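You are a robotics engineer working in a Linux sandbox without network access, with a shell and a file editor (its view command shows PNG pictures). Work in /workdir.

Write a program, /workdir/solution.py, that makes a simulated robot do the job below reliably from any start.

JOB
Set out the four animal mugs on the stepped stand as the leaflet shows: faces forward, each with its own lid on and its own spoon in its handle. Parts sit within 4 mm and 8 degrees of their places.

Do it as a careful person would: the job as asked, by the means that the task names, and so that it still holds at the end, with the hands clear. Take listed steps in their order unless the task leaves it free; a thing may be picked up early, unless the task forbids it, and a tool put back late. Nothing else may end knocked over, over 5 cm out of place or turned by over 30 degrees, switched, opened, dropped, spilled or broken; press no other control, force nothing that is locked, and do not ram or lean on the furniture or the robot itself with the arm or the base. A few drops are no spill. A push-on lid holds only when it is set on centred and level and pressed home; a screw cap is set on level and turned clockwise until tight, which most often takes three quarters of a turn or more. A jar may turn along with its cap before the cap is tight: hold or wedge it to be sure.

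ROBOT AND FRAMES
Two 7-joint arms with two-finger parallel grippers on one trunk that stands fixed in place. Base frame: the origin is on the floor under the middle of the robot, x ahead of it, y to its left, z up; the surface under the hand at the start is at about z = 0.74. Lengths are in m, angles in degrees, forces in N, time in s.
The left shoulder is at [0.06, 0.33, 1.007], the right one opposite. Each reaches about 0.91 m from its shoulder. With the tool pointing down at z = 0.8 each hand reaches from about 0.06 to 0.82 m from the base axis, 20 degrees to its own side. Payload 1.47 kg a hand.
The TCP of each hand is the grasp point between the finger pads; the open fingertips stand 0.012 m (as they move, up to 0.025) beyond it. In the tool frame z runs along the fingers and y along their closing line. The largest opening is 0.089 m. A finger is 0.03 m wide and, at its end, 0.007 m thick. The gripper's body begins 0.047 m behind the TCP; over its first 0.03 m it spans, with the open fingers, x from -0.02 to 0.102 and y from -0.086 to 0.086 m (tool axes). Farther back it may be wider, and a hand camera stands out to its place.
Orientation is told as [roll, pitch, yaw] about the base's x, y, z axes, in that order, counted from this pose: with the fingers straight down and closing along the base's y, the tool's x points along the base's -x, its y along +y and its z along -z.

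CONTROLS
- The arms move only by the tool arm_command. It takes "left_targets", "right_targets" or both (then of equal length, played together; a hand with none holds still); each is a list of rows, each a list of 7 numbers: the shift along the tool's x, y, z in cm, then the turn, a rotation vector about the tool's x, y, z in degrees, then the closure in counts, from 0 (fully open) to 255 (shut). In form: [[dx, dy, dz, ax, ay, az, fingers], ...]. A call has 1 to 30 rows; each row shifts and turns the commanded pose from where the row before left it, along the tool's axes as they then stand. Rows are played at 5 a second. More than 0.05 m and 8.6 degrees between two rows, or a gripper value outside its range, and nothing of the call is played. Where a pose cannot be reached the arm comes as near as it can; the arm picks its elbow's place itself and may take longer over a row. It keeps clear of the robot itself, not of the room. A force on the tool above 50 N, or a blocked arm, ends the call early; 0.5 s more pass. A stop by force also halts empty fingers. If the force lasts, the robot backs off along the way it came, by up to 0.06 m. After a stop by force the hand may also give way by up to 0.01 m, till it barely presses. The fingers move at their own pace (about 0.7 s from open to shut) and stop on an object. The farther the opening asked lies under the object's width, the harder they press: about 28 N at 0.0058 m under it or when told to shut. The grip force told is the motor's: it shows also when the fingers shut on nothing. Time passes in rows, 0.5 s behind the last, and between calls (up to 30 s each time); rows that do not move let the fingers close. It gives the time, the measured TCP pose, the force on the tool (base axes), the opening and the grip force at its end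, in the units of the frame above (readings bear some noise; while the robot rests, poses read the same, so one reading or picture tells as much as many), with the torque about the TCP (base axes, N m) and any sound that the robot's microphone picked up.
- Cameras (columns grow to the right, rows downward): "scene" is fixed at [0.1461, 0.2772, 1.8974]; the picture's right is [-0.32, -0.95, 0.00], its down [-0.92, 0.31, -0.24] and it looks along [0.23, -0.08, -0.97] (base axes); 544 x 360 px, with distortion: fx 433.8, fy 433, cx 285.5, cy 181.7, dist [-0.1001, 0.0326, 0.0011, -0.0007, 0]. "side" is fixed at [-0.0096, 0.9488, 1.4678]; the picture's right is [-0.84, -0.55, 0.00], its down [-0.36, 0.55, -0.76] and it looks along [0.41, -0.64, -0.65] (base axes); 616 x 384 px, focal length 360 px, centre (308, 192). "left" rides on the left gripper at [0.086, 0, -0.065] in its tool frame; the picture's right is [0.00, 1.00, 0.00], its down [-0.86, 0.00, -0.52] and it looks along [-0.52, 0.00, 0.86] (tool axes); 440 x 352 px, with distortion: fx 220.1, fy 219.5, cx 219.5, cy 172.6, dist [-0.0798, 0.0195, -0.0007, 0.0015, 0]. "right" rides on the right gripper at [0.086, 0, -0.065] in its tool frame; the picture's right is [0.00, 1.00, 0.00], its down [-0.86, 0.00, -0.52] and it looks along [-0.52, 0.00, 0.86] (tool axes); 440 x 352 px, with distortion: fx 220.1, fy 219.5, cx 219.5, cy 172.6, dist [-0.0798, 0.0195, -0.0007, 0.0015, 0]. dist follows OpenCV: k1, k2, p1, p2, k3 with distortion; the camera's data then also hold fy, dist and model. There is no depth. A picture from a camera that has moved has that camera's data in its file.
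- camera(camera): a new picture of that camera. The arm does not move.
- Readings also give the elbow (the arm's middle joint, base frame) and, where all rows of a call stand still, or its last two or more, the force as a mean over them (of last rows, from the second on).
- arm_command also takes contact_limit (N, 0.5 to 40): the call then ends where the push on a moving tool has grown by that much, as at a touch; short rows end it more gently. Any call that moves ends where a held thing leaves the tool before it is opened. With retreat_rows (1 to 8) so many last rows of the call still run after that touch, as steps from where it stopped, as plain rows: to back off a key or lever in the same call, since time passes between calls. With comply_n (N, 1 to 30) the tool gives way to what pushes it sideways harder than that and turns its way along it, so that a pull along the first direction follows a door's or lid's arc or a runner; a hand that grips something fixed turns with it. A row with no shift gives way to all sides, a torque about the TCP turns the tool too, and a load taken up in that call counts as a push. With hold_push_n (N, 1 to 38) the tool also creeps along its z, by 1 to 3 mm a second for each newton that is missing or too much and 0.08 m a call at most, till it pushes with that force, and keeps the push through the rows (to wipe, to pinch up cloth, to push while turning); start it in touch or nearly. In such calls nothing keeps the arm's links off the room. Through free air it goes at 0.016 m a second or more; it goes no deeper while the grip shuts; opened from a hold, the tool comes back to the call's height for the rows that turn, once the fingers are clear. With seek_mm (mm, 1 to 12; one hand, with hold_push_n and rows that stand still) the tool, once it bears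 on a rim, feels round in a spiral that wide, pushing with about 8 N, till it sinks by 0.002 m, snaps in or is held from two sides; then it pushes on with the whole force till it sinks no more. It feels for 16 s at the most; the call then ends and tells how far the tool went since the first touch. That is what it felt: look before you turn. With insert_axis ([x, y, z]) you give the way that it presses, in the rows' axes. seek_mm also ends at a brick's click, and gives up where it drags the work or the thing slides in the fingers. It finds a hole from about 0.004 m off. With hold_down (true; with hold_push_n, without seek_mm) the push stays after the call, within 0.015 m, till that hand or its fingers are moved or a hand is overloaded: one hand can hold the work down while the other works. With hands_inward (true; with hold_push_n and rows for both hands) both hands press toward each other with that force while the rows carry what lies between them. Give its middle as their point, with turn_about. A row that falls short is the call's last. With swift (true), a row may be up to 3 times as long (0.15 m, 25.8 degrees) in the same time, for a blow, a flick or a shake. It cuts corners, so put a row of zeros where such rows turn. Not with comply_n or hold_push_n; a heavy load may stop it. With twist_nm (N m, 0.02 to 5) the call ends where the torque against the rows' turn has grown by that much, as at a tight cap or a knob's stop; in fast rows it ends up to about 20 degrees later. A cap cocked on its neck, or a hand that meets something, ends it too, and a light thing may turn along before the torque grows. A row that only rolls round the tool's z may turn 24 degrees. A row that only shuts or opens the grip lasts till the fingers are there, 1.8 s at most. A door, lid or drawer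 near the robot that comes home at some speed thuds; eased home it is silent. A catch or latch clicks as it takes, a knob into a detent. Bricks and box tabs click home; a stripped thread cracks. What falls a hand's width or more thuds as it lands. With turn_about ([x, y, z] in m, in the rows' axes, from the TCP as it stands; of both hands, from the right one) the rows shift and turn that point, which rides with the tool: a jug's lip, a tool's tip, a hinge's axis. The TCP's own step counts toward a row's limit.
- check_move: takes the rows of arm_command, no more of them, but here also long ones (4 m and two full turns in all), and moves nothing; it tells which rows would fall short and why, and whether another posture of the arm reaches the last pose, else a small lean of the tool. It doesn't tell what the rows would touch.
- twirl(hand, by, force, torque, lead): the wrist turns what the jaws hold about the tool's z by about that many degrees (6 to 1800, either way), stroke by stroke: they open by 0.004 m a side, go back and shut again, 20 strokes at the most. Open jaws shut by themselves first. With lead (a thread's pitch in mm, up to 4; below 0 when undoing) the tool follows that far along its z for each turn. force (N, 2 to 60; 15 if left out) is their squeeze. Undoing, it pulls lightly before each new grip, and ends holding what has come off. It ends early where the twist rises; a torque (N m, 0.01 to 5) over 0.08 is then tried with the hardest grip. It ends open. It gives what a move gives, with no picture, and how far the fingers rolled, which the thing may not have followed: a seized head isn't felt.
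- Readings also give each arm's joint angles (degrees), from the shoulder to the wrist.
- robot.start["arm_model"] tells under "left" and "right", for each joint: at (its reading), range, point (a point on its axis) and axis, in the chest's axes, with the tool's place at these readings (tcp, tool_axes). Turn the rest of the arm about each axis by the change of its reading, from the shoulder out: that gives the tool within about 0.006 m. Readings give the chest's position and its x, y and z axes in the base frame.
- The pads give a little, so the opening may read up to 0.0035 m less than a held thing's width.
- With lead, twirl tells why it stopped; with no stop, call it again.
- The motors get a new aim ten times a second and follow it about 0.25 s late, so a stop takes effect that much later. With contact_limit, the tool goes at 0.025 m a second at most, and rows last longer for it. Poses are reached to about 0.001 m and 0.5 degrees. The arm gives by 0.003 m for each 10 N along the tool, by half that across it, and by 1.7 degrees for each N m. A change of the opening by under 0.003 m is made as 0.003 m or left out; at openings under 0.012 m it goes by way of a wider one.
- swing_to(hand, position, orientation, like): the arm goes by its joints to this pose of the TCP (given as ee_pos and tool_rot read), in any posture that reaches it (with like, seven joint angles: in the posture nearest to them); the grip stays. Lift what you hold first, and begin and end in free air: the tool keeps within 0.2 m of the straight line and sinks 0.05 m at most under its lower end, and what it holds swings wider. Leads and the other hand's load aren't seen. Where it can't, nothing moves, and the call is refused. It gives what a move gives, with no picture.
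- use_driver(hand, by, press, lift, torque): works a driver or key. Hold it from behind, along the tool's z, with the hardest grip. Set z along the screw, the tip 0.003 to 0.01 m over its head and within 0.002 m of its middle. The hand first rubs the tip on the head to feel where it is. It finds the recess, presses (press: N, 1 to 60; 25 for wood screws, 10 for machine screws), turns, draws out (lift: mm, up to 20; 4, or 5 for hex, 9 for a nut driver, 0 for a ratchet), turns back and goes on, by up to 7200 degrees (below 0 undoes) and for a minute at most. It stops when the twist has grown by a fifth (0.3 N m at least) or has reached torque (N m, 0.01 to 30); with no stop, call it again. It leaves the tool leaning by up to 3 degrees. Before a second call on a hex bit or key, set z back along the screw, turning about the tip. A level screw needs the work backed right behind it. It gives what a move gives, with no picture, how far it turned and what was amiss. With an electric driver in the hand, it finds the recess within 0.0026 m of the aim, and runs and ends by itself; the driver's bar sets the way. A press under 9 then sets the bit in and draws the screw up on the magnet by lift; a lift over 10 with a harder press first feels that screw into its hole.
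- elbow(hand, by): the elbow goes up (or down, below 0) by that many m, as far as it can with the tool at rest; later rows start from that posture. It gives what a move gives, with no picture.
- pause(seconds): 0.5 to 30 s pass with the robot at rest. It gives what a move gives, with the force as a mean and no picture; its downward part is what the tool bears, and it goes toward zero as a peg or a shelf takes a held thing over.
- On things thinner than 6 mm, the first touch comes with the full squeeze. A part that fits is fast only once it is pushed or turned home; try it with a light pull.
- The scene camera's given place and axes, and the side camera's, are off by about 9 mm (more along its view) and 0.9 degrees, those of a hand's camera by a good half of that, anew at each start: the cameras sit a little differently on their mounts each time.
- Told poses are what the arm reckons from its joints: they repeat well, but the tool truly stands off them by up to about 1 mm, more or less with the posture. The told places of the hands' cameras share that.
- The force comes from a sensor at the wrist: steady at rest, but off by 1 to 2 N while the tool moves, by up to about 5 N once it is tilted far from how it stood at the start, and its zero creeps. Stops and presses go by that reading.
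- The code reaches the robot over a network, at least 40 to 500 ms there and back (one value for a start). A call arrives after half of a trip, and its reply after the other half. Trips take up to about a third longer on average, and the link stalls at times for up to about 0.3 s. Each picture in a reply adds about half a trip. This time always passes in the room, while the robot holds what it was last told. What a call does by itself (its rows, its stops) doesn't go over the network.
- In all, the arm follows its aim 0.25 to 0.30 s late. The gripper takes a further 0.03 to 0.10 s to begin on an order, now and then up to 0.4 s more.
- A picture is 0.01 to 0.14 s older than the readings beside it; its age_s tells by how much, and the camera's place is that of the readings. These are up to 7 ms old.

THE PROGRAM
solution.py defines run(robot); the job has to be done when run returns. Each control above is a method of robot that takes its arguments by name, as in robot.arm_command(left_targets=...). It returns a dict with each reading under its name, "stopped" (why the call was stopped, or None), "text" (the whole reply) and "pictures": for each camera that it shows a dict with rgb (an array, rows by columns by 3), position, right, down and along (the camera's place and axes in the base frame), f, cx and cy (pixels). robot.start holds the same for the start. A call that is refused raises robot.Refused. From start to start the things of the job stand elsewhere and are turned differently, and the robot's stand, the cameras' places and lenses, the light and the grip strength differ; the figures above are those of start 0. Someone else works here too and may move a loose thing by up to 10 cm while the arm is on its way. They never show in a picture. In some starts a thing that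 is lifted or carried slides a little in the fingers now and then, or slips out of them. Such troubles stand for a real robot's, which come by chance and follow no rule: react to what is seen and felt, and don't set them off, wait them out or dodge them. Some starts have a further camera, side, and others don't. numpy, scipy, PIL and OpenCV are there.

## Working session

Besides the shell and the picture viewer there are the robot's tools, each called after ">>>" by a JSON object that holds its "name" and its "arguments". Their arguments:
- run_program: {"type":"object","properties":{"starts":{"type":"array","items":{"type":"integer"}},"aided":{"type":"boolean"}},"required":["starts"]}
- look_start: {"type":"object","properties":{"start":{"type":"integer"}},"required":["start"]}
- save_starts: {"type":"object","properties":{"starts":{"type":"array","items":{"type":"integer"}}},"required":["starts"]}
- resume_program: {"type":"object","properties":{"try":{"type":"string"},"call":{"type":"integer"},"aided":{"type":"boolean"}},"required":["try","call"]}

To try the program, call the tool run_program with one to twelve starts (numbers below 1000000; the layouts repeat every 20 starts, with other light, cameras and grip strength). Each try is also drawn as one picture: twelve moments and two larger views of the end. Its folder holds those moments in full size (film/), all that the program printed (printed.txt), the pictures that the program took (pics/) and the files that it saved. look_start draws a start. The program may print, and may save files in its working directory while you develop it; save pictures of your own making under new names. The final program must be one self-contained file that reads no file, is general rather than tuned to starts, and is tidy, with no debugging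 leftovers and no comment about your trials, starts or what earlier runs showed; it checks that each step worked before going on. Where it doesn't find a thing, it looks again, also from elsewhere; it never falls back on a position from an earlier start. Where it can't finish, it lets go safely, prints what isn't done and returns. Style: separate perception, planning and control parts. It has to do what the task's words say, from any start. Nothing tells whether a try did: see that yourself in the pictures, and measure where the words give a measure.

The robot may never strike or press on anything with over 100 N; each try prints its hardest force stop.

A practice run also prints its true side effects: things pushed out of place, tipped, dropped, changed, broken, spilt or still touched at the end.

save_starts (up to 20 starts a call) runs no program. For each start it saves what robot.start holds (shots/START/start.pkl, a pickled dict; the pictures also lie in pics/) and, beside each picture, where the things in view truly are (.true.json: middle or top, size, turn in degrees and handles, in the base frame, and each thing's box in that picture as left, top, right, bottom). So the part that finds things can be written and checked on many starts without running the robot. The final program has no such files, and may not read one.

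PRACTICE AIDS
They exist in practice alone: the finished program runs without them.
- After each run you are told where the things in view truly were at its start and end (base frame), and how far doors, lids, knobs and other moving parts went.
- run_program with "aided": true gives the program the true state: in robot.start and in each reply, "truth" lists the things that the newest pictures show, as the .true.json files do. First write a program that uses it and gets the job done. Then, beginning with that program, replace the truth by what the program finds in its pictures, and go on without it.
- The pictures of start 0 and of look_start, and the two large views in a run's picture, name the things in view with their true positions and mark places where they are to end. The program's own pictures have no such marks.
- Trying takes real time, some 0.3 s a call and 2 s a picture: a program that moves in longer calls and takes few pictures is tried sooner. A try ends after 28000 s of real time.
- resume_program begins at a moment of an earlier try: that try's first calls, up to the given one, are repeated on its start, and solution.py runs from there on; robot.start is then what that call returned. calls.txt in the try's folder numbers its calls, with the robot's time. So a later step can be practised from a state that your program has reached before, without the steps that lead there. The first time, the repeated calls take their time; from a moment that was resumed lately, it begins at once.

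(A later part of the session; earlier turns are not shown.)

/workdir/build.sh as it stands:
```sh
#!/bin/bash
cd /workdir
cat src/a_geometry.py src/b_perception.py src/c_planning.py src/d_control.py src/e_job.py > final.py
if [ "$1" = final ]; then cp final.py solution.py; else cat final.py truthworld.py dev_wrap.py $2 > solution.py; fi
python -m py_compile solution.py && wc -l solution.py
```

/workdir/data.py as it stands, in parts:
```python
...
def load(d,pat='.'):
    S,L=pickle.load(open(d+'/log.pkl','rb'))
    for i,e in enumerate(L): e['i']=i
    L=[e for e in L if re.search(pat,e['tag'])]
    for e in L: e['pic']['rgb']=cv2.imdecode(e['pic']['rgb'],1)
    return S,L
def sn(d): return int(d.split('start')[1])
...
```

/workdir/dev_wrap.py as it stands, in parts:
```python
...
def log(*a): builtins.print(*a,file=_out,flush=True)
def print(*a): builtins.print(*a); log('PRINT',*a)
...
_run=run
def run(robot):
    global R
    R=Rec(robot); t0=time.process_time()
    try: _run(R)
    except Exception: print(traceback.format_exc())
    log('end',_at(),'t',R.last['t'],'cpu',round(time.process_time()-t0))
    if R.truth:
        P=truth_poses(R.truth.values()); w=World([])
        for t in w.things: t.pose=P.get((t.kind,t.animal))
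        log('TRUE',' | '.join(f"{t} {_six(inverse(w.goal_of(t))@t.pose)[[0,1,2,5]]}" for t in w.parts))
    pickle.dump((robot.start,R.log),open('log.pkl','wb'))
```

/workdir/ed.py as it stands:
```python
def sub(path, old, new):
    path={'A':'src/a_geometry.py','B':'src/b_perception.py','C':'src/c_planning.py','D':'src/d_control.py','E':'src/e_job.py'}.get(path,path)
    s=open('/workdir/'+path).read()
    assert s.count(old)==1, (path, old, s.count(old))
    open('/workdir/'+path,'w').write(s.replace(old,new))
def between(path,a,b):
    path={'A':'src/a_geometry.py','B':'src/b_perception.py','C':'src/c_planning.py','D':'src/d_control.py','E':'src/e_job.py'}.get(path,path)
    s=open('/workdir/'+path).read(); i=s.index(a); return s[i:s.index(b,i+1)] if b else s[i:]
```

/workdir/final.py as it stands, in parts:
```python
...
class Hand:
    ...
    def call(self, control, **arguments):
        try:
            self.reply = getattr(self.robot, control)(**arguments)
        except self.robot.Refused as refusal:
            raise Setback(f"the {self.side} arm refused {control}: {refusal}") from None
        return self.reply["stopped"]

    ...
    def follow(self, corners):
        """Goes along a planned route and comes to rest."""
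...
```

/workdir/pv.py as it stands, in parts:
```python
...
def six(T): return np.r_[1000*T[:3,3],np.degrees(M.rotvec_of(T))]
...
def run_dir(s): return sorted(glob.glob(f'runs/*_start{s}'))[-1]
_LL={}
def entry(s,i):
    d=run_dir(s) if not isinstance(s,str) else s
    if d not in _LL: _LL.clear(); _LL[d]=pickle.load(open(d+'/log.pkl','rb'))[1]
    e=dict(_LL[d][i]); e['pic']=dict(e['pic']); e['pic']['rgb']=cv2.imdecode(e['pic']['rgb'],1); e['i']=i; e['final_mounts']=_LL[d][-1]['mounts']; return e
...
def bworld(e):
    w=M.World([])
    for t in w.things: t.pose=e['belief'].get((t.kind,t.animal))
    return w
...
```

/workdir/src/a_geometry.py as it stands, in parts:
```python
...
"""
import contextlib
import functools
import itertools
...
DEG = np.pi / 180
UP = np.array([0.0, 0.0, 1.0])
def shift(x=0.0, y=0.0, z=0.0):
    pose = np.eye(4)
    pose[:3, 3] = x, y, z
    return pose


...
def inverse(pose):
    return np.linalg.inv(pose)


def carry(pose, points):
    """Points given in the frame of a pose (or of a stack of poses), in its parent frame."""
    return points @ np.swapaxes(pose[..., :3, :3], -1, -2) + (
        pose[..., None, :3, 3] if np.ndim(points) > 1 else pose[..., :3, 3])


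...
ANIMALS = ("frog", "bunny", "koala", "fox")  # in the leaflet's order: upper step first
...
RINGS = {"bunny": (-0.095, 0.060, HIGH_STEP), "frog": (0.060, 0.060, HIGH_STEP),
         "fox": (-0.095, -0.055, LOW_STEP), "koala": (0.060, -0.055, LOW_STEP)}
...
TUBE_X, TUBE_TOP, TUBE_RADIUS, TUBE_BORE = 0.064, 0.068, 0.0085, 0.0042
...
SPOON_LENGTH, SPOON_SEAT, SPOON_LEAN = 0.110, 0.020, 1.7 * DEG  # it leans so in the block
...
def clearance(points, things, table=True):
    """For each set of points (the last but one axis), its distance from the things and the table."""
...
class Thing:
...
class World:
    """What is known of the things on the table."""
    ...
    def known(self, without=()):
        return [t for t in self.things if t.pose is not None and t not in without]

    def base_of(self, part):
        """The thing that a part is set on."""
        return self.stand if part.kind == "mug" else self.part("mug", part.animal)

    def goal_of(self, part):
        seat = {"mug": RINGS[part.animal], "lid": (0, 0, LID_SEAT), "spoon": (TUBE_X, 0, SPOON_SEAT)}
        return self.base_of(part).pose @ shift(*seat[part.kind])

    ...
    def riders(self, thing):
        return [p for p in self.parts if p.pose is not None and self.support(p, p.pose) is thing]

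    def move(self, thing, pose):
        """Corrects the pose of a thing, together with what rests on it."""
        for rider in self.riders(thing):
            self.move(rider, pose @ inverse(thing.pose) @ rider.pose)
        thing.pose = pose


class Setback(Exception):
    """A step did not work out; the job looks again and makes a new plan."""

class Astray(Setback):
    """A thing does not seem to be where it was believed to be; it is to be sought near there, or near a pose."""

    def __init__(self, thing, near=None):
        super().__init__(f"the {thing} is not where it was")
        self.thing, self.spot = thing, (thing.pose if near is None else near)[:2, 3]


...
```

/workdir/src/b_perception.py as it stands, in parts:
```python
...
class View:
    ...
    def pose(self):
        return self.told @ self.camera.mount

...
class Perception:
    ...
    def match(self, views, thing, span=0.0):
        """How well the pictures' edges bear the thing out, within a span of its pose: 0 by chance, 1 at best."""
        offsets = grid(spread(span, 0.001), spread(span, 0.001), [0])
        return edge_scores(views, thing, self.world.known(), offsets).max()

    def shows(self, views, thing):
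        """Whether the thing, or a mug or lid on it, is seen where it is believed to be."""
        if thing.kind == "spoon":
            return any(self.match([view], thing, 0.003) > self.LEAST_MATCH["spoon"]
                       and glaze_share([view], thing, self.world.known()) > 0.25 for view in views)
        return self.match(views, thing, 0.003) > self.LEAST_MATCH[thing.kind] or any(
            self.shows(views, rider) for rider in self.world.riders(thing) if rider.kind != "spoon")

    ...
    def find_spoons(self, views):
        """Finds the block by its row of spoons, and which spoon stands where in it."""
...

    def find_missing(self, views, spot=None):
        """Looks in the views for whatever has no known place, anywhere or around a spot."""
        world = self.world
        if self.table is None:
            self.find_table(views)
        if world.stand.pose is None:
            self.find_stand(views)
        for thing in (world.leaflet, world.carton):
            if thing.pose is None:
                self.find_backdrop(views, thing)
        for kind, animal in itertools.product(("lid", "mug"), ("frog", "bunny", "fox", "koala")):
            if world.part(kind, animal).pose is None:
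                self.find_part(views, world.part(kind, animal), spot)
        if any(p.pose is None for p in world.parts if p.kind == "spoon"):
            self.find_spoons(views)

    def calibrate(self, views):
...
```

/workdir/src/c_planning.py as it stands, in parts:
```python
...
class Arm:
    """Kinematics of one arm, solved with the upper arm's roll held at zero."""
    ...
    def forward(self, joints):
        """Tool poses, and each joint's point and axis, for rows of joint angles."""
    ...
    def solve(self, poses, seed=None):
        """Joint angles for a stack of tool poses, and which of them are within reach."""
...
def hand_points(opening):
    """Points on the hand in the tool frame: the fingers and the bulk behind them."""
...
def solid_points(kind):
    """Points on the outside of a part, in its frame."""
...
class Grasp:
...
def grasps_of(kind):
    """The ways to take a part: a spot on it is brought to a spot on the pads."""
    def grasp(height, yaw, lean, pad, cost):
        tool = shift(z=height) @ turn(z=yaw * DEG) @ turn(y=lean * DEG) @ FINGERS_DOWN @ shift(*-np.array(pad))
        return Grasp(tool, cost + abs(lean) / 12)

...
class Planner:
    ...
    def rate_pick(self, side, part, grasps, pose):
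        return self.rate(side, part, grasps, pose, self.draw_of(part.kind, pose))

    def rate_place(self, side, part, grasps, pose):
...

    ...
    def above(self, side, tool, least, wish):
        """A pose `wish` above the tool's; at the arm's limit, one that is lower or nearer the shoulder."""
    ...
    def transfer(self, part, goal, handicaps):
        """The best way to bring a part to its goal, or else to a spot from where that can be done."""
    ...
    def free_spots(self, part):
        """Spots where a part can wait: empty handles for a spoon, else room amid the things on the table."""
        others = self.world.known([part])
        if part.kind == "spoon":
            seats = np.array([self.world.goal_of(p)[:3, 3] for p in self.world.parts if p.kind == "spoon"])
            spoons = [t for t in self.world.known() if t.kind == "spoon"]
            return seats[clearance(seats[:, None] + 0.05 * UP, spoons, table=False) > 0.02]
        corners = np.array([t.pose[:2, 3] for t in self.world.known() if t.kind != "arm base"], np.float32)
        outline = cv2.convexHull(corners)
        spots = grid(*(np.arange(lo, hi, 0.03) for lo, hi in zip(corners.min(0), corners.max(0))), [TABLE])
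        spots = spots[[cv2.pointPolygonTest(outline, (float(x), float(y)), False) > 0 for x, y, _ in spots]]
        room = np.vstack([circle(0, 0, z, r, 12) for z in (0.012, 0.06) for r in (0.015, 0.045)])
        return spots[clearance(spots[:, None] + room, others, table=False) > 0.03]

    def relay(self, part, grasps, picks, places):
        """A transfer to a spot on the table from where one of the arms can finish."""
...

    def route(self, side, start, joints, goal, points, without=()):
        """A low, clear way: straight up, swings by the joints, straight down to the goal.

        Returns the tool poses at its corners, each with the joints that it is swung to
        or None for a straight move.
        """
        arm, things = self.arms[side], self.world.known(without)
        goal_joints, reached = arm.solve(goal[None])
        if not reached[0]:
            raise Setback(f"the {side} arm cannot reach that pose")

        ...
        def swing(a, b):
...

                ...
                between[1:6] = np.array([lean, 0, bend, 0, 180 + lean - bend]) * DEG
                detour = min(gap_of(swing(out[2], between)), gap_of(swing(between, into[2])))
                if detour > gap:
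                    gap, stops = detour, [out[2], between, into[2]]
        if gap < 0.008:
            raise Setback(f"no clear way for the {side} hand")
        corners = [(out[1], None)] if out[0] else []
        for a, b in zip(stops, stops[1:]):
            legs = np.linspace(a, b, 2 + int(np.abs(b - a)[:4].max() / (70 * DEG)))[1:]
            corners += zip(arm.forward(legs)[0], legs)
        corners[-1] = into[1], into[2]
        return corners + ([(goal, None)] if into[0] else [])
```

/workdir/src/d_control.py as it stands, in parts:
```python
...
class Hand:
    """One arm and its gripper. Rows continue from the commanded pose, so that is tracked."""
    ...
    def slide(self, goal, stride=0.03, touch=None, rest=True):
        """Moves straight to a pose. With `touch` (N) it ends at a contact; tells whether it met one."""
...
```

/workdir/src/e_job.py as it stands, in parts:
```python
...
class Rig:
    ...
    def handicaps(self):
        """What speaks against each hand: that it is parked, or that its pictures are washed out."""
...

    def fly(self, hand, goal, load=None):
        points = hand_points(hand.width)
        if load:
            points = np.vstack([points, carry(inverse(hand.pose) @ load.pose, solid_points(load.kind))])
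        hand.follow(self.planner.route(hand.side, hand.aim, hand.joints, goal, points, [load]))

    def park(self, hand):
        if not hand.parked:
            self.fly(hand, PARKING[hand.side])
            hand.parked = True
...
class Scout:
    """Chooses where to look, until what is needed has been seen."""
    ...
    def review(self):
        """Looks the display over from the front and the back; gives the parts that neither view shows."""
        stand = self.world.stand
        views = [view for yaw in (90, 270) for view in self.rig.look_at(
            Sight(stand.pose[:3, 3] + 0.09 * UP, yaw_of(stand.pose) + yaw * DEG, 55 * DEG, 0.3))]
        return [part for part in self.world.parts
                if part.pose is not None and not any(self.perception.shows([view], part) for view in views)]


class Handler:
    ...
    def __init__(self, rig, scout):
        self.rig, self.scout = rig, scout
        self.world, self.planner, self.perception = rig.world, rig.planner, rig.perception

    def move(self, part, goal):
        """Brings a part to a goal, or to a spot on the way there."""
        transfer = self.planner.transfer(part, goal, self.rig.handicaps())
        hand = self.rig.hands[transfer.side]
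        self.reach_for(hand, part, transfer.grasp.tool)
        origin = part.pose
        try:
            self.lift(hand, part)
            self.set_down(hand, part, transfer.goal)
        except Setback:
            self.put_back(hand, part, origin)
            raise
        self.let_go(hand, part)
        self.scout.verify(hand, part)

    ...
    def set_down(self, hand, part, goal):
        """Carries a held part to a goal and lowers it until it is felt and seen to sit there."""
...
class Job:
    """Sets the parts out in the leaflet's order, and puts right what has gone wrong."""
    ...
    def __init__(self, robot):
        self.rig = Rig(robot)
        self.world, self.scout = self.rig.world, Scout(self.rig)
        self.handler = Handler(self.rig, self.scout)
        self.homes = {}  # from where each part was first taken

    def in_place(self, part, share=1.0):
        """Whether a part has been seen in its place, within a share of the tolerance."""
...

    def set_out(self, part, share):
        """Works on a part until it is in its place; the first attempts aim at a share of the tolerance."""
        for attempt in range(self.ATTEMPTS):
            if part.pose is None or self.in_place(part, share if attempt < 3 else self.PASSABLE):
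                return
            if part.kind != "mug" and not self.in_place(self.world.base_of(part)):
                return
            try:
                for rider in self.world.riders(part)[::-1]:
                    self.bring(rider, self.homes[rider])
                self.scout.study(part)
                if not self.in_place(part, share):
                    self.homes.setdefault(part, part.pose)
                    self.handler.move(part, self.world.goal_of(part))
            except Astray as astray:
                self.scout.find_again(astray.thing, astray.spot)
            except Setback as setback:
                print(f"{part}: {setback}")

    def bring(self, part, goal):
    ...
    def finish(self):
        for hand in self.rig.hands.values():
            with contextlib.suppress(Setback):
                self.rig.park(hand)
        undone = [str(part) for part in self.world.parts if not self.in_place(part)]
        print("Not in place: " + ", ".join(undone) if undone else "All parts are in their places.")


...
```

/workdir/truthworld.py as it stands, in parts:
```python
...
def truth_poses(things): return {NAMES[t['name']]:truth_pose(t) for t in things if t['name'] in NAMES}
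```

```bash
cd /workdir && python - <<'EOF'
from ed import *
sub('E','''        self.world, self.planner, self.perception = rig.world, rig.planner, rig.perception

    def move''','''        self.world, self.planner, self.perception = rig.world, rig.planner, rig.perception
        self.grip = None  # the held part's pose in the tool frame

    def move''')
sub('E','''            self.set_down(hand, part, transfer.goal)
        except Setback:
''','''            self.set_down(hand, part, transfer.goal)
        except Exception:
''')
sub('E','''        self.homes = {}  # from where each part was first taken
''','''        self.homes = {}  # from where each part was first taken
        self.troubles = {}  # what last went wrong with each part
''')
sub('E','''            if part.pose is None or self.in_place(part, share if attempt < 3 else self.PASSABLE):
                return
            if part.kind != "mug" and not self.in_place(self.world.base_of(part)):
                return
''','''            base = self.world.base_of(part)
            ready = base.pose is not None if part.kind == "mug" else self.in_place(base)
            if not ready or part.pose is None or self.in_place(part, share if attempt < 3 else self.PASSABLE):
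                return
''')
sub('E','''                print(f"{part}: {setback}")
''','''                self.troubles[part] = setback
''')
sub('E','''        undone = [str(part) for part in self.world.parts if not self.in_place(part)]
        print("Not in place: " + ", ".join(undone) if undone else "All parts are in their places.")
''','''        undone = [part for part in self.world.parts if not self.in_place(part)]
        for part in undone:
            reason = "not found" if part.pose is None else self.troubles.get(part, "not set out")
            print(f"Not in place: the {part} ({reason})")
        if not undone:
            print("All parts are in their places.")
''')
sub('E','''    except Setback as setback:
        print(f"Cannot go on: {setback}")
''','''    except Exception as trouble:
        print(f"Cannot go on: {trouble}")
''')
sub('E','''        stand = self.world.stand
        views = [view for yaw in (90, 270)''','''        stand = self.world.stand
        if stand.pose is None:
            raise Setback("the stand is nowhere to be seen")
        views = [view for yaw in (90, 270)''')
sub('C','''            seats = np.array([self.world.goal_of(p)[:3, 3] for p in self.world.parts if p.kind == "spoon"])
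            spoons = [t for t in self.world.known() if t.kind == "spoon"]
            return seats[clearance(seats[:, None] + 0.05 * UP, spoons, table=False) > 0.02]
''','''            return np.array([seat[:3, 3] for seat in self.world.empty_handles()]).reshape(-1, 3)
''')
sub('A','''    def move(self, thing, pose):''','''    def empty_handles(self):
        """The poses that a spoon would have in the handles that hold none."""
        return [mug.pose @ shift(TUBE_X, 0, SPOON_SEAT) for mug in self.known()
                if mug.kind == "mug" and all(rider.kind != "spoon" for rider in self.riders(mug))]

    def move(self, thing, pose):''')
sub('B','''        if any(p.pose is None for p in world.parts if p.kind == "spoon"):
            self.find_spoons(views)
''','''        for spoon in (world.part("spoon", animal) for animal in ANIMALS):
            if spoon.pose is None and world.block.pose is not None:
                self.find_in_handles(views, spoon)
        if any(p.pose is None for p in world.parts if p.kind == "spoon"):
            self.find_spoons(views)
''')
sub('B','''    def find_missing(self''','''    def find_in_handles(self, views, spoon):
        for spoon.pose in self.world.empty_handles():
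            if self.match(views, spoon, 0.002) > 2 * self.LEAST_MATCH["spoon"] and self.shows(views, spoon):
                return
        spoon.pose = None

    def find_missing(self''')
sub('dev_wrap.py','''def run(robot):
    global R''','''_jr=Job.run
def _jr2(self):
    try: _jr(self)
    except Exception: log(traceback.format_exc()); raise
Job.run=_jr2
def run(robot):
    global R''')
EOF
cat > dev_redo.py <<'EOF'

# dev test: first round aims the frog mug 7 mm off, so that the second has to clear it and set it anew; one lid goes by a relay
_ring=RINGS['frog']; _goal=World.goal_of; _off=[0.007]
def _goal2(self,part):
    g=_goal(self,part)
    return g@shift(x=_off[0]) if (part.kind,part.animal)==('mug','frog') else g
World.goal_of=_goal2
_rev=Scout.review
def _rev2(self): _off[0]=0; return _rev(self)
Scout.review=_rev2
_tr=Planner.transfer; _did=set()
def _tr2(self,part,goal,h):
    if (part.kind,part.animal) in (('mug','fox'),('lid','koala'),('spoon','bunny')) and part not in _did:
        _did.add(part); grasps=grasps_of(part.kind); own=np.array([g.cost for g in grasps]); t0=time.process_time()
        r=self.relay(part,grasps,{s: own+self.rate_pick(s,part,grasps,part.pose) for s in self.arms},{s: own+self.rate_place(s,part,grasps,goal) for s in self.arms})
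        log('RELAY',part,r.side,r.goal[:3,3]*1000,r.cost,time.process_time()-t0); return r
    return _tr(self,part,goal,h)
Planner.transfer=_tr2
EOF
./build.sh dev dev_redo.py
```

```text
1908 solution.py
```

>>> {"name": "run_program", "arguments": {"starts": [224,233], "aided": true}}

```text
start 224: the program ran to its end; ended at 1168 s after 762 calls; force stops 0; side effects: none; picture: runs/015_start224/film.png
truly, at the start (base frame, m): stepped mug stand middle [0.448, 0.255, 0.773], turned -92.0 degrees; bunny mug middle [0.309, 0.503, 0.776], turned -129.0 degrees; bunny lid middle [0.399, -0.205, 0.762], turned 112.0 degrees; pink china spoon middle [0.516, -0.041, 0.803], turned -73.0 degrees; frog mug middle [0.508, 0.65, 0.776], turned -57.0 degrees; frog lid middle [0.252, 0.006, 0.758], turned -94.0 degrees; green china spoon middle [0.546, -0.14, 0.803], turned -73.0 degrees; fox mug middle [0.497, 0.498, 0.776], turned 7.0 degrees; fox lid middle [0.266, -0.13, 0.758], turned -172.0 degrees; orange china spoon middle [0.531, -0.091, 0.803], turned -73.0 degrees; koala mug middle [0.293, 0.694, 0.776], turned -75.0 degrees; koala lid middle [0.373, 0.004, 0.758], turned -76.0 degrees; grey china spoon middle [0.501, 0.009, 0.803], turned -73.0 degrees; spoon block middle [0.525, -0.065, 0.758], turned -73.0 degrees; mug display leaflet middle [0.732, 0.279, 0.873], turned -84.0 degrees
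truly, at the end (base frame, m): stepped mug stand middle [0.448, 0.255, 0.773], turned -92.0 degrees; bunny mug middle [0.512, 0.33, 0.838], turned -93.0 degrees; bunny lid middle [0.513, 0.347, 0.889], turned -92.0 degrees; pink china spoon middle [0.511, 0.284, 0.877], turned -92.0 degrees; frog mug middle [0.504, 0.175, 0.838], turned -92.0 degrees; frog lid middle [0.506, 0.192, 0.885], turned -94.0 degrees; green china spoon middle [0.503, 0.129, 0.877], turned -92.0 degrees; fox mug middle [0.396, 0.334, 0.8], turned -94.0 degrees; fox lid middle [0.397, 0.353, 0.847], turned -95.0 degrees; orange china spoon middle [0.392, 0.288, 0.839], turned -92.0 degrees; koala mug middle [0.391, 0.18, 0.8], turned -92.0 degrees; koala lid middle [0.392, 0.198, 0.847], turned -92.0 degrees; grey china spoon middle [0.389, 0.134, 0.839], turned -93.0 degrees; red glass pane middle [0.355, -0.675, 0.794], turned -90.0 degrees; red glass pane middle [0.355, -0.595, 0.794], turned -90.0 degrees; red glass pane middle [0.355, -0.755, 0.794], turned -90.0 degrees
All parts are in their places.

start 233: the program ran to its end; ended at 1272 s after 918 calls; force stops 0; side effects: none; picture: runs/015_start233/film.png
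truly, at the start (base frame, m): stepped mug stand middle [0.461, 0.162, 0.773], turned 5.0 degrees; bunny mug middle [0.382, 0.485, 0.776], turned -103.0 degrees; bunny lid middle [0.432, -0.278, 0.762], turned -4.0 degrees; pink china spoon middle [0.57, -0.121, 0.803], turned -97.0 degrees; frog mug middle [0.533, 0.581, 0.776], turned 126.0 degrees; frog lid middle [0.317, -0.037, 0.758], turned -89.0 degrees; green china spoon middle [0.557, -0.224, 0.803], turned -97.0 degrees; fox mug middle [0.532, 0.421, 0.776], turned 88.0 degrees; fox lid middle [0.38, -0.165, 0.758], turned -86.0 degrees; orange china spoon middle [0.564, -0.173, 0.803], turned -97.0 degrees; koala mug middle [0.385, 0.662, 0.776], turned 132.0 degrees; koala lid middle [0.449, -0.058, 0.758], turned 108.0 degrees; grey china spoon middle [0.576, -0.069, 0.803], turned -97.0 degrees; spoon block middle [0.568, -0.147, 0.758], turned -97.0 degrees; mug display leaflet middle [0.783, 0.127, 0.873], turned -102.0 degrees
truly, at the end (base frame, m): stepped mug stand middle [0.461, 0.162, 0.773], turned 5.0 degrees; bunny mug middle [0.379, 0.216, 0.838], turned 5.0 degrees; bunny lid middle [0.36, 0.214, 0.889], turned 4.0 degrees; pink china spoon middle [0.425, 0.22, 0.877], turned 5.0 degrees; frog mug middle [0.534, 0.228, 0.838], turned 2.0 degrees; frog lid middle [0.515, 0.228, 0.885], turned 2.0 degrees; green china spoon middle [0.58, 0.23, 0.877], turned 5.0 degrees; fox mug middle [0.388, 0.101, 0.8], turned 4.0 degrees; fox lid middle [0.372, 0.1, 0.847], turned 4.0 degrees; orange china spoon middle [0.435, 0.104, 0.839], turned 4.0 degrees; koala mug middle [0.543, 0.114, 0.8], turned 5.0 degrees; koala lid middle [0.526, 0.112, 0.847], turned 5.0 degrees; grey china spoon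 middle [0.59, 0.119, 0.839], turned 5.0 degrees; red glass pane middle [0.405, -0.695, 0.794], turned -90.0 degrees; teal glass pane middle [0.505, -0.695, 0.794], turned -90.0 degrees
Not in place: the frog mug (the left arm refused swing_to: it found no way there; nothing moved)
```

```bash
cd /workdir && python odd.py 015 | cut -c1-230 | head -90; grep -h "^TRUE" runs/015*/dev.txt
```

```text
== runs/015_start224
 SETBACK move n114 p27: the frog mug does not go into its seat
RELAY fox mug left [491.9 484.9 740. ] 0.8399226968132142 1.3526082610000003
RELAY koala lid left [386.2 9.5 740. ] 2.717872337519267e-29 2.7123580499999917
RELAY bunny spoon left [395.9 287.5 784. ] 3.7109352533981776 2.3202290180000062
 n653 p148 shows frog spoon ok m0.52 g0.78 err[-0.9 1.2 -0. -0.2] TILT3
 n728 p165 shows frog spoon ok m0.51 g0.79 err[-0.8 1.1 -0. -0.3] TILT3
  TRUE worst: []
== runs/015_start233
  glare [0.04, 0.0]
 SETBACK move n140 p35: the frog mug does not go into its seat
RELAY fox mug left [525.6 382.8 740. ] 0.8399226968132136 1.8067333919999982
 n289 p72 measure bunny lid FAIL m0.01 d[ 0. -0. 0.] err[ -85.5 42.1 -0. -178.3]
 SETBACK study n289 p72: the bunny lid is not where it was
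 n298 p74 measure bunny lid FAIL m-0.00 d[ 0. -0. 0.] err[ -85.5 42.1 -0. -178.3]
 n298 p74 FIND_AGAIN bunny lid d[-82. 44. 0. -0. 0. -1.6] err[ -2.2 0.5 0. -180. ]
 n306 p76 measure bunny lid ok m0.60 d[ 0.6 -1.9 0.3] err[ -1.6 1.7 0. -179.5]
RELAY koala lid left [538. 376.1 740. ] 5.679798517591285e-28 2.9717097969999955
 n458 p108 shows bunny spoon ok m0.34 g0.93 err[-0.8 -3.1 -0. 0.1]
RELAY bunny spoon right [423.5 220.1 822. ] 1.6428151414247933 2.428967072000006
 n579 p133 shows bunny lid ok m0.50 g0.97 err[-1.9 1.7 0. 0.5] review
 n579 p133 shows koala lid ok m0.37 g0.97 err[-1.2 2.3 -0. -0.7] review
 n579 p133 shows fox lid ok m0.49 g0.72 err[-1.4 2.4 0. -0. ] review
 REFUSED 593 frog_mug:move/set_down it found no way there; nothing moved
 SETBACK move n605 p138: the left arm refused swing_to: it found no way there; nothing moved
 REFUSED 620 frog_mug:move/set_down it found no way there; nothing moved
 SETBACK move n632 p143: the left arm refused swing_to: it found no way there; nothing moved
 REFUSED 647 frog_mug:move/set_down it found no way there; nothing moved
 SETBACK move n659 p148: the left arm refused swing_to: it found no way there; nothing moved
 REFUSED 674 frog_mug:move/set_down it found no way there; nothing moved
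 SETBACK move n686 p153: the left arm refused swing_to: it found no way there; nothing moved
 REFUSED 701 frog_mug:move/set_down it found no way there; nothing moved
 SETBACK move n713 p158: the left arm refused swing_to: it found no way there; nothing moved
 REFUSED 728 frog_mug:move/set_down it found no way there; nothing moved
 SETBACK move n740 p163: the left arm refused swing_to: it found no way there; nothing moved
 n747 p165 shows bunny lid ok m0.44 g0.94 err[-1.9 1.7 0. 0.5] review
 n747 p165 shows koala lid ok m0.39 g0.97 err[-1.2 2.3 -0. -0.7] review
 n747 p165 shows fox lid ok m0.49 g0.81 err[-1.4 2.4 0. -0. ] review
 REFUSED 761 frog_mug:move/set_down it found no way there; nothing moved
 SETBACK move n773 p170: the left arm refused swing_to: it found no way there; nothing moved
 REFUSED 788 frog_mug:move/set_down it found no way there; nothing moved
 n793 p174 measure frog mug ok m0.43 d[-0. -0.5 0. ] err[ 0.8 -2.2 -0. 2.3]
 n793 p174 shows frog mug ok m0.52 g0.74 err[ 0.8 -2.2 -0. 2.3]
 SETBACK move n800 p175: the left arm refused swing_to: it found no way there; nothing moved
 n804 p176 shows frog mug ok m0.40 g0.77 err[ 1.8 -2.2 -0. 2.3]
 n808 p177 shows frog mug ok m0.43 g0.62 err[ 1.8 -2.2 -0. 2.3]
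 REFUSED 815 frog_mug:move/set_down it found no way there; nothing moved
 n820 p179 held frog spoon m0.64 d[-0. -0.6 -3.1 -0.5 0. 0. ] togoal[-0.2 -1. 75. -0.5 0. 0. ] err[ 2. 0.1 -3. -0.7]
 n820 p179 measure frog mug ok m0.35 d[-0. 0.3 0. ] err[ 1.8 -1.9 -0. 2.3]
 n820 p179 shows frog mug ok m0.51 g0.75 err[ 1.8 -1.9 -0. 2.3]
 SETBACK move n827 p180: the left arm refused swing_to: it found no way there; nothing moved
 n831 p181 shows frog mug ok m0.41 g0.76 err[ 1.8 -1.9 -0. 2.3]
 n835 p182 shows frog mug ok m0.43 g0.63 err[ 1.8 -1.9 -0. 2.3]
 REFUSED 842 frog_mug:move/set_down it found no way there; nothing moved
 n847 p184 held frog spoon m0.64 d[-0. -1.2 -3.2 -0.7 0. 0. ] togoal[ 0.2 -1.1 74.8 -0.7 0. 0. ] err[ 2.5 0.5 -3.2 -0.7]
 n847 p184 measure frog mug ok m0.36 d[ 0. -0. -0.] err[ 1.8 -2.2 -0. 3.3]
 n847 p184 shows frog mug ok m0.52 g0.73 err[ 1.8 -2.2 -0. 3.3]
 SETBACK move n854 p185: the left arm refused swing_to: it found no way there; nothing moved
 n858 p186 shows frog mug ok m0.38 g0.77 err[ 1.8 -2.2 -0. 3.3]
 n862 p187 shows frog mug ok m0.40 g0.63 err[ 1.8 -2.2 -0. 3.3]
 REFUSED 869 frog_mug:move/set_down it found no way there; nothing moved
 n874 p189 held frog spoon m0.64 d[-0. -0.5 -3.4 -0.4 0. 0. ] togoal[ 0.1 -0.6 74.9 -0.4 0. 0. ] err[ 3.3 0.6 -3.1 0.3]
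 n874 p189 measure frog mug ok m0.33 d[-0. -0.7 0. ] err[ 2.9 -2.9 -0. 3.3]
 n874 p189 shows frog mug ok m0.52 g0.71 err[ 2.9 -2.9 -0. 3.3]
 SETBACK move n881 p190: the left arm refused swing_to: it found no way there; nothing moved
 n885 p191 shows frog mug ok m0.38 g0.76 err[ 2.9 -2.9 -0. 3.3]
 n885 p191 shows frog spoon ok m0.35 g0.74 err[ 3.2 0.2 -0. 0.3]
 n889 p192 shows frog mug ok m0.41 g0.60 err[ 2.9 -2.9 -0. 3.3]
 REFUSED 896 frog_mug:move/set_down it found no way there; nothing moved
 n901 p194 held frog spoon m0.66 d[-0. -0.5 -3.5 -0.4 0. 0. ] togoal[ 0.3 -0.7 74.6 -0.4 0. 0. ] err[ 3.5 -0.1 -3.4 0.3]
 n901 p194 measure frog mug ok m0.27 d[-0. -0.2 -0. ] err[ 2.9 -3.4 -0. 4.3]
 n901 p194 shows frog mug ok m0.52 g0.72 err[ 2.9 -3.4 -0. 4.3]
 SETBACK move n908 p195: the left arm refused swing_to: it found no way there; nothing moved
 n915 p197 shows frog lid ok m0.39 g0.94 err[ 4.6 -2.4 -0. 3.4] review
 n915 p197 shows frog mug ok m0.33 g0.81 err[ 2.9 -3.1 -0. 3.3] review
 n915 p197 shows frog lid ok m0.39 g0.94 err[ 4.6 -2.4 -0. 3.4] review
 n915 p197 shows bunny lid ok m0.45 g0.95 err[-1.9 1.7 0. 0.5] review
 n915 p197 shows koala lid ok m0.39 g0.97 err[-1.2 2.3 -0. -0.7] review
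 n915 p197 shows fox lid ok m0.50 g0.79 err[-1.4 2.4 0. -0. ] review
 n915 p197 shows frog spoon FAIL m0.00 g0.50 err[ 3.2 -0. -0. 0.3] review
 n915 p197 shows frog spoon ok m0.36 g0.52 err[ 3.2 -0. -0. 0.3] review
PRINT Not in place: the frog mug (the left arm refused swing_to: it found no way there; nothing moved)
  TRUE worst: []
TRUE frog mug [ 0.5 -1.2  0.   0. ] | bunny mug [ 0.3  1.6  0.  -1. ] | koala mug [-0.6  0.7  0.   0. ] | fox mug [ 0.4  0.9  0.  -2. ] | frog lid [ 0.4  1.4  0.  -2. ] | bunny lid [0.5 0.1 0.  1. ] | koala lid [-0.5  0.4  0.   0. ] | fox lid [-1.5 -0.3  0.  -1. ] | frog spoon [-0.5  0.6 -0.   0. ] | bunny spoon [-0.5  1.4 -0.   1. ] | koala spoon [-0.5 -0.4  0.  -1. ] | fox spoon [-0.3 -0.8  0.   2. ]
TRUE frog mug [ 1.   0.3  0.  -3. ] | bunny mug [0.5 0.9 0.  0. ] | koala mug [0. 0. 0. 0.] | fox mug [-0.5  0.9  0.  -1. ] | frog lid [-1.5  0.7  0.   0. ] | bunny lid [-1.6 -0.3  0.  -1. ] | koala lid [ 0.4 -0.5  0.   0. ] | fox lid [ 1.5  0.1  0.  -0. ] | frog spoon [-0.5  0.4 -0.   3. ] | bunny spoon [-0.3 -0.  -0.   0. ] | koala spoon [0.8 0.9 0.  0. ] | fox spoon [ 0.6 -0.3  0.  -0. ]
```

```bash
cd /workdir && sed -n '3,32p' runs/015_start233/dev.txt | cut -c1-170; sed -n '588,596p' runs/015_start233/calls.txt | cut -c1-330; grep -B8 "REFUSED 593" runs/015_start233/dev.txt | cut -c1-170; grep -c REFUSED runs/01[2-4]*/dev.txt | grep -v ":0"
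```

```text
  n37 p9 choose frog lid [0.93, 0.51, 0.25] m0.43
  n37 p9 choose bunny lid [0.95, 0.4, 0.28] m0.54
  n37 p9 choose fox lid [0.77, 0.41, 0.24] m0.50
  n37 p9 choose koala lid [0.98, 0.5, 0.46] m0.51
  n37 p9 choose frog mug [1.13, 0.67, 0.64] m0.57
  n37 p9 choose bunny mug [1.22, 0.68, 0.66] m0.69
  n37 p9 choose fox mug [0.78, 0.63, 0.59] m0.62
  n37 p9 choose koala mug [0.99, 0.9, 0.87] m0.56
  n37 p9 choose block [0.82, 0.66, 0.64] m0.25
  n37 p9 find_missing(10) still missing: []
  n65 p17 measure block ok m0.43 d[0.2 0.5 0. ] err[-0.3 -1.6 -0.  -0.1]
  n65 p17 find_missing(18) still missing: []
survey n65 p17 glare {'left': 0.04, 'right': 0.0} [array([ -1.2,   4.4, -10.2,  -0.4,  -0.2,   0. ]), array([  2.7,  -7.7, -11.3,  -0.8,   0.5,   0.4])]
    frog mug err[ 1.5  1.9  0.  -1.6] | bunny mug err[-0.2 -2.1  0.  -0.2] | koala mug err[ 1.3  1.3  0.  -0.9] | fox mug err[-0.4  1.7  0.  -0.4] | frog lid err[  -0.7  
frog mug left grasp[  0.   0. 180.] cost1.0 t 124.1
  n71 p18 measure frog mug ok m0.63 d[-1.1 -1.2  1.4] err[ 0.4  0.7 -0.  -0.2]
  n74 p19 measure frog mug ok m0.64 d[ 0.  -0.2  0. ] err[ 0.4  0.5 -0.  -0.2]
  n80 p20 held frog mug m0.66 d[-0.9 -0.6 -0.   0.1  0.2 -0. ] togoal[-1.2  0.1 30.1  0.3  0.2  0.3] err[-1.4 -0.7  0.1  0. ]
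  n80 p20 shows stand ok m0.81 err[-1.3  0.4  0.  -0.2]
  n84 p21 held frog mug m0.67 d[-0.1  0.1 -0.2  0.1  0.1 -0. ] togoal[-0.  -0.5  3.8 -0.1  0.2 -0.3] err[-1.1 -0.3  0.8 -0.5]
  n87 p22 held frog mug m0.67 d[-0.1 -0.   0.2 -0.1 -0.1  0.1] togoal[-0.8  0.1 30.   0.3  0.2 -0.2] err[-1.  -0.7  0.  -0.4]
  n87 p22 shows stand ok m0.80 err[-1.3  0.4  0.  -0.2]
  n91 p23 held frog mug m0.67 d[-0.   0.4  0.   0.1  0.1 -0.1] togoal[-0.3 -0.2  3.4 -0.1  0.2  0.2] err[-1.5 -0.9  0.4 -0. ]
  n95 p24 measure frog mug ok m0.70 d[-1.9 -0.4  0.5] err[-1.3 -0.2 -0.  -0.5]
  n98 p25 measure frog mug ok m0.64 d[-0.   0.1 -0. ] err[-1.4 -0.1  0.  -0.6]
  n98 p25 placed frog mug togoal[-2.2 -0.5  0.   0.7]
frog mug left grasp[  0.   0. 180.] cost0.0 t 170.9
  n101 p26 measure frog mug ok m0.69 d[ 0.3  0.1 -0. ] err[-1.1 -0.   0.  -0.6]
  n104 p27 measure frog mug ok m0.69 d[-0.1 -0.5  0.1] err[-1.2 -0.5  0.  -0.5]
  n109 p28 held frog mug m0.66 d[-0.4 -0.7  0.2  0.1  0.2  0. ] togoal[-0.6 -0.8 30.2  0.1  0.2  0. ] err[-1.8 -0.5  0.2 -0.2]
588 848.4 s arm_command
589 848.5 s camera
590 849.8 s arm_command
591 851.6 s arm_command
592 852.8 s arm_command
593 853.9 s pause
594 854.8 s swing_to
595 855.6 s arm_command
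596 856.7 s pause
  n579 p133 shows frog spoon ok m0.35 g0.62 err[ 0.2  2.1  0.  -0.7] review
  n579 p133 shows bunny spoon ok m0.20 g0.93 err[-1.5  0.4  0.  -0. ] review
  n579 p133 shows koala spoon ok m0.30 g0.35 err[-1.4 -0.2 -0.  -0.1] review
  n579 p133 shows fox spoon ok m0.28 g0.45 err[-1.2  2.4  0.   0.6] review
  n582 p134 shows frog mug ok m0.39 g0.81 err[-0.3  0.4  0.   1.3]
  n582 p134 shows frog spoon ok m0.37 g0.89 err[ 0.2  2.1  0.  -0.7]
frog spoon left grasp[  0. -24.   0.] cost2.5 t 838.7
  n586 p135 shows frog mug ok m0.40 g0.62 err[-0.3  0.4  0.   1.3]
  REFUSED 593 frog_mug:move/set_down it found no way there; nothing moved
```

```bash
cd /workdir && cat > t_x.py <<'EOF'
from pv import *
import pv
d=run_dir(233); S=pickle.load(open(d+'/log.pkl','rb'))[0]
e=entry(233,135); w=bworld(e); chest=np.array(S['chest position'])
arms={s:M.Arm(S['arm_model'][s],chest) for s in('left','right')}
w.things+=[M.Thing('arm base',pose=M.shift(*a.shoulder)) for a in arms.values()]
pl=M.Planner(w,arms); sp=w.part('spoon','frog'); home=bworld(entry(233,30)).part('spoon','frog').pose
t=pl.transfer(sp,home,{'left':0,'right':1}); print(t.side,t.cost)
start=M.shift(z=.057)@sp.pose@t.grasp.tool; arm=arms['left']; j=arm.solve(start[None])[0][0]; print(np.degrees(j), e['read']['left_joint angles'])
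hover=pl.above('left',home@t.grasp.tool,.057,.078)
pts=np.vstack([M.hand_points(.006),M.carry(M.inverse(t.grasp.tool),M.solid_points('spoon'))])
print('start',start[:3,3]); 
for p,jj in pl.route('left',start,j,hover,pts,[sp]): print(p[:3,3].round(3), None if jj is None else np.degrees(jj).round())
print(S['arm_model']['left']['range']); print(e['read']['right_ee_pos'])
EOF
OMP_NUM_THREADS=1 python t_x.py; sed -n '590,600p' runs/015_start233/calls.txt >/dev/null
```

```text
left 2.5244094291134367
[  12.54   -4.13    0.    126.77  -12.52   35.03 -153.33] [9.8, -4.4, 2.7, 126.5, -12.2, 35.5, -153.5]
start [0.58 0.23 0.99]
[0.58 0.23 1.03] None
[ 0.55 -0.22  0.93] [ 43.  46.   0.  61.  22.  58. 117.]
[[-175.0, 175.0], [-116.0, 118.0], [-175.0, 175.0], [-3.0, 181.0], [-175.0, 175.0], [-95.0, 178.0], [-175.0, 175.0]]
[0.2202, -0.6592, 1.1301]
```

```bash
cd /workdir && cat src/a_geometry.py src/b_perception.py src/c_planning.py src/d_control.py > solution.py && python - <<'EOF' >> solution.py
import pickle
S=pickle.load(open('/workdir/runs/015_start233/log.pkl','rb'))[0]
import numpy as np
m={k:np.array(v).tolist() for k,v in S['arm_model']['left'].items()}
print(f'''
def run(robot):
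    np.set_printoptions(precision=2,suppress=True)
    arm=Arm({m},np.array({list(S['chest position'])})); h=Hand(robot,'left'); h.counts=255
    print(np.degrees(h.joints),h.pose[:3,3])
    h.slide(shift(z=1.03-h.pose[2,3])@h.aim)
    a=h.joints; a[2]=0; b=np.radians([43,46,0,61,22,58,117])
    for f in (1,.75,.5,.25,.5,.75,1):
        j=a+f*(b-a); P=arm.forward(j[None])[0][0]
        try: h.swing(P,j); print(f,'ok',np.degrees(h.joints),P[:3,3])
        except Setback as e: print(f,e,np.degrees(j),P[:3,3])
''')
EOF
```

```text
(no output)
```

>>> {"name": "resume_program", "arguments": {"try": "runs/015_start233", "call": 591}}

```text
start 233: the program ran to its end; ended at 865 s after 8 calls; force stops 0; side effects: frog spoon is still touched; picture: runs/016_start233/film.png
truly, at the start (base frame, m): stepped mug stand middle [0.461, 0.162, 0.773], turned 5.0 degrees; bunny mug middle [0.382, 0.485, 0.776], turned -103.0 degrees; bunny lid middle [0.432, -0.278, 0.762], turned -4.0 degrees; pink china spoon middle [0.57, -0.121, 0.803], turned -97.0 degrees; frog mug middle [0.533, 0.581, 0.776], turned 126.0 degrees; frog lid middle [0.317, -0.037, 0.758], turned -89.0 degrees; green china spoon middle [0.557, -0.224, 0.803], turned -97.0 degrees; fox mug middle [0.532, 0.421, 0.776], turned 88.0 degrees; fox lid middle [0.38, -0.165, 0.758], turned -86.0 degrees; orange china spoon middle [0.564, -0.173, 0.803], turned -97.0 degrees; koala mug middle [0.385, 0.662, 0.776], turned 132.0 degrees; koala lid middle [0.449, -0.058, 0.758], turned 108.0 degrees; grey china spoon middle [0.576, -0.069, 0.803], turned -97.0 degrees; spoon block middle [0.568, -0.147, 0.758], turned -97.0 degrees; mug display leaflet middle [0.783, 0.127, 0.873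], turned -102.0 degrees
truly, at the end (base frame, m): stepped mug stand middle [0.461, 0.162, 0.773], turned 5.0 degrees; bunny mug middle [0.379, 0.216, 0.838], turned 5.0 degrees; bunny lid middle [0.36, 0.214, 0.889], turned 4.0 degrees; pink china spoon middle [0.425, 0.22, 0.877], turned 5.0 degrees; frog mug middle [0.537, 0.228, 0.838], turned 4.0 degrees; frog lid middle [0.519, 0.227, 0.885], turned 4.0 degrees; green china spoon middle [0.558, -0.226, 0.889], turned -96.0 degrees; fox mug middle [0.388, 0.101, 0.8], turned 4.0 degrees; fox lid middle [0.372, 0.1, 0.847], turned 4.0 degrees; orange china spoon middle [0.435, 0.104, 0.839], turned 4.0 degrees; koala mug middle [0.543, 0.114, 0.8], turned 5.0 degrees; koala lid middle [0.526, 0.112, 0.847], turned 5.0 degrees; grey china spoon middle [0.59, 0.119, 0.839], turned 5.0 degrees; spoon block middle [0.56, -0.147, 0.758], turned -97.0 degrees; red glass pane middle [0.405, -0.695, 0.794], turned -90.0 degrees; mug display leaflet middle [0.783, 0.127, 0.873], turned -102.0 degrees
[   9.7   -4.1    2.8  126.7  -12.4   35.  -153.3] [0.58 0.23 0.99]
1 the left arm refused swing_to: it found no way there; nothing moved [ 43.  46.   0.  61.  22.  58. 117.] [ 0.56 -0.22  0.94]
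0.75 the left arm refused swing_to: it found no way there; nothing moved [34.77 32.85  0.   76.27 13.85 54.03 48.92] [ 0.61 -0.1   0.98]
0.5 ok [ 27.   19.9  -0.6  91.2   6.   50.4 -19.3] [0.63 0.03 1.  ]
0.25 ok [ 15.8   6.7   2.7 106.4  -2.8  46.6 -87.1] [0.62 0.15 1.02]
0.5 ok [ 25.5  19.8   1.1  91.3   5.2  50.4 -19.1] [0.63 0.03 1.  ]
0.75 ok [34.7 32.9  0.2 76.3 13.6 53.7 48.8] [ 0.61 -0.1   0.98]
1 ok [ 43.9  45.8  -1.5  61.4  23.3  57.8 116.4] [ 0.56 -0.22  0.94]
```

```bash
cd /workdir && python - <<'EOF'
from ed import *
sub('A','''class Astray(Setback):''','''class Refusal(Setback):
    """The robot refused a move, so nothing moved."""


class Astray(Setback):''')
sub('D','''            raise Setback(f"the {self.side} arm refused {control}: {refusal}") from None''','''            raise Refusal(f"the {self.side} arm refused {control}: {refusal}") from None''')
sub('C','''    def route(self, side, start, joints, goal, points, without=()):
        """A low, clear way: straight up, swings by the joints, straight down to the goal.
''','''    def route(self, side, start, joints, goal, points, without=(), stride=70 * DEG):
        """A low, clear way: straight up, swings by the joints of up to a stride each, straight down to the goal.
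''')
sub('C','''            legs = np.linspace(a, b, 2 + int(np.abs(b - a)[:4].max() / (70 * DEG)))[1:]''','''            legs = np.linspace(a, b, 2 + int(np.abs((b - a) * (1, 1, 1, 1, 0.5, 0.5, 0.5)).max() / stride))[1:]''')
sub('E','''        hand.follow(self.planner.route(hand.side, hand.aim, hand.joints, goal, points, [load]))
''','''        try:
            hand.follow(self.planner.route(hand.side, hand.aim, hand.joints, goal, points, [load]))
        except Refusal:
            hand.follow(self.planner.route(hand.side, hand.aim, hand.joints, goal, points, [load], 20 * DEG))
''')
sub('E','''        self.grip = None  # the held part's pose in the tool frame
''','''        self.grip = None  # the held part's pose in the tool frame
        self.tries = collections.Counter()  # how often each hand has gone for each part
''')
sub('E','''        transfer = self.planner.transfer(part, goal, self.rig.handicaps())
        hand = self.rig.hands[transfer.side]
''','''        handicaps = {side: handicap + self.tries[part, side] ** 2 / 2 for side, handicap in self.rig.handicaps().items()}
        transfer = self.planner.transfer(part, goal, handicaps)
        hand = self.rig.hands[transfer.side]
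        self.tries[part, hand.side] += 1
''')
sub('A','import contextlib\n','import collections\nimport contextlib\n')
EOF
cat > t_x.py <<'EOF'
from pv import *
import pv
for d in sorted(glob.glob('runs/014*')):
    entry(d,0); L=pv._LL[d]; B=[M.truth_poses(e['truth'].values()).get(('block',None)) for e in L]; B=[b for b in B if b is not None]
    S=[M.truth_poses(e['truth'].values()).get(('stand',None)) for e in L]; S=[b for b in S if b is not None]
    print(sn(d),six(M.inverse(B[0])@B[-1])[[0,1,5]],six(M.inverse(S[0])@S[-1])[[0,1,5]])
EOF
OMP_NUM_THREADS=1 python t_x.py; grep -n "spoon.*grasp" runs/014_start212/dev.txt; grep -A7 "frog spoon.*grasp" runs/014_start212/dev.txt | cut -c1-150
```

```text
212 [-1. -2.  0.] [ 0. -0.  0.]
213 [-2.49 -4.34 -1.  ] [0. 0. 0.]
214 [-0.51 -5.07  0.  ] [ 0.  0. -0.]
215 [-0.1 -3.  -0. ] [ 0.  0. -0.]
216 [-0.29 -4.11 -0.  ] [-0.  0.  0.]
217 [-0.14 -4.   -0.  ] [0. 0. 0.]
218 [-0.27 -6.08  0.  ] [ 0. -0.  0.]
219 [-0.02 -1.    1.  ] [ 0.  0. -0.]
222 [ 0.57 -3.11  0.  ] [0. 0. 0.]
223 [ 0.76 -3.93  0.  ] [0. 0. 0.]
107:frog spoon left grasp[0. 0. 0.] cost0.6 t 466.6
118:bunny spoon left grasp[0. 0. 0.] cost0.4 t 512.4
129:koala spoon left grasp[0. 0. 0.] cost0.6 t 559.8
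140:fox spoon left grasp[0. 0. 0.] cost0.5 t 604.4
frog spoon left grasp[0. 0. 0.] cost0.6 t 466.6
  n302 p71 shows block ok m0.51 err[0.4 0.4 0.  0. ]
  n305 p72 shows block ok m0.51 err[0.4 0.4 0.  0. ]
  n312 p73 held frog spoon m0.36 d[ 0.   0.1  1.1  0.  -0.  -0. ] togoal[-0.1  0.  79.3 -0.1 -0.1  0.2] err[0.3 1.2 1.3 0. ]
  n312 p73 measure frog mug ok m0.34 d[-0.   0.5  0. ] err[ 1.   0.6  0.  -0.1]
  n316 p74 held frog spoon m0.04 d[ 0. -0. -0.  0.  0.  0.] togoal[ 0.4  0.3  0.8 -0.  -0.1 -0.3] err[0.8 0.9 0.8 0.5]
  n323 p75 shows frog mug ok m0.35 g0.80 err[1.  0.3 0.  0.9]
  n323 p75 shows frog spoon ok m0.37 g0.90 err[0.4 1.6 0.  0.9]
```

```bash
cd /workdir && sed -n '305,314p' runs/014_start212/calls.txt; cat > solution.py <<'EOF'
def run(robot):
    print(robot.start['left_ee_pos'])
    robot.arm_command(left_targets=[[0,0,0,0,0,0,200]])
    robot.pause(seconds=2)
    r=robot.camera(camera='scene')
    for t in r['truth']:
        if 'green china' in t['name']: print(t)
EOF
```

```text
305 480.5 s camera
306 481.9 s arm_command
307 483.5 s arm_command
308 485.2 s arm_command
309 487.2 s swing_to
310 488.1 s arm_command
311 489.2 s pause
312 489.4 s camera
313 490.8 s arm_command
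314 495.8 s arm_command
```

>>> {"name": "resume_program", "arguments": {"try": "runs/014_start212", "call": 307, "aided": true}}

```text
start 212: the program ran to its end; ended at 488 s after 3 calls; force stops 0; side effects: none; picture: runs/017_start212/film.png
truly, at the start (base frame, m): stepped mug stand middle [0.383, 0.203, 0.773], turned -91.0 degrees; bunny mug middle [0.402, 0.49, 0.776], turned -4.0 degrees; bunny lid middle [0.579, 0.117, 0.762], turned 85.0 degrees; pink china spoon middle [0.489, -0.064, 0.803], turned -90.0 degrees; frog mug middle [0.441, 0.669, 0.776], turned -127.0 degrees; frog lid middle [0.26, -0.142, 0.758], turned 80.0 degrees; green china spoon middle [0.489, -0.168, 0.803], turned -90.0 degrees; fox mug middle [0.565, 0.481, 0.776], turned 13.0 degrees; fox lid middle [0.375, -0.151, 0.758], turned -130.0 degrees; orange china spoon middle [0.489, -0.116, 0.803], turned -90.0 degrees; koala mug middle [0.25, 0.695, 0.776], turned 78.0 degrees; koala lid middle [0.371, -0.026, 0.758], turned -79.0 degrees; grey china spoon middle [0.489, -0.012, 0.803], turned -90.0 degrees; spoon block middle [0.49, -0.09, 0.758], turned -90.0 degrees; mug display leaflet middle [0.761, 0.272, 0.873], turned -85.0 degrees
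truly, at the end (base frame, m): stepped mug stand middle [0.383, 0.203, 0.773], turned -91.0 degrees; bunny mug middle [0.447, 0.278, 0.838], turned -91.0 degrees; bunny lid middle [0.447, 0.297, 0.889], turned -92.0 degrees; pink china spoon middle [0.49, -0.064, 0.803], turned -90.0 degrees; frog mug middle [0.443, 0.124, 0.838], turned -91.0 degrees; frog lid middle [0.443, 0.141, 0.885], turned -92.0 degrees; green china spoon middle [0.487, -0.167, 0.803], turned -85.0 degrees; fox mug middle [0.331, 0.281, 0.8], turned -91.0 degrees; fox lid middle [0.333, 0.299, 0.847], turned -91.0 degrees; orange china spoon middle [0.49, -0.116, 0.803], turned -90.0 degrees; koala mug middle [0.327, 0.126, 0.8], turned -91.0 degrees; koala lid middle [0.328, 0.144, 0.847], turned -91.0 degrees; grey china spoon middle [0.49, -0.012, 0.803], turned -90.0 degrees; spoon block middle [0.489, -0.09, 0.758], turned -90.0 degrees; red glass pane middle [0.355, -0.645, 0.794], turned -90.0 degrees; red glass pane middle [0.355, -0.725, 0.794], turned -90.0 degrees
[0.4867, -0.1687, 0.8938]
{'name': 'green china spoon', 'centre': [0.487, -0.167, 0.803], 'size': [0.023, 0.008, 0.11], 'yaw': -85.0, 'tilt': 3, 'foot_top_z': [0.748, 0.859]}
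```

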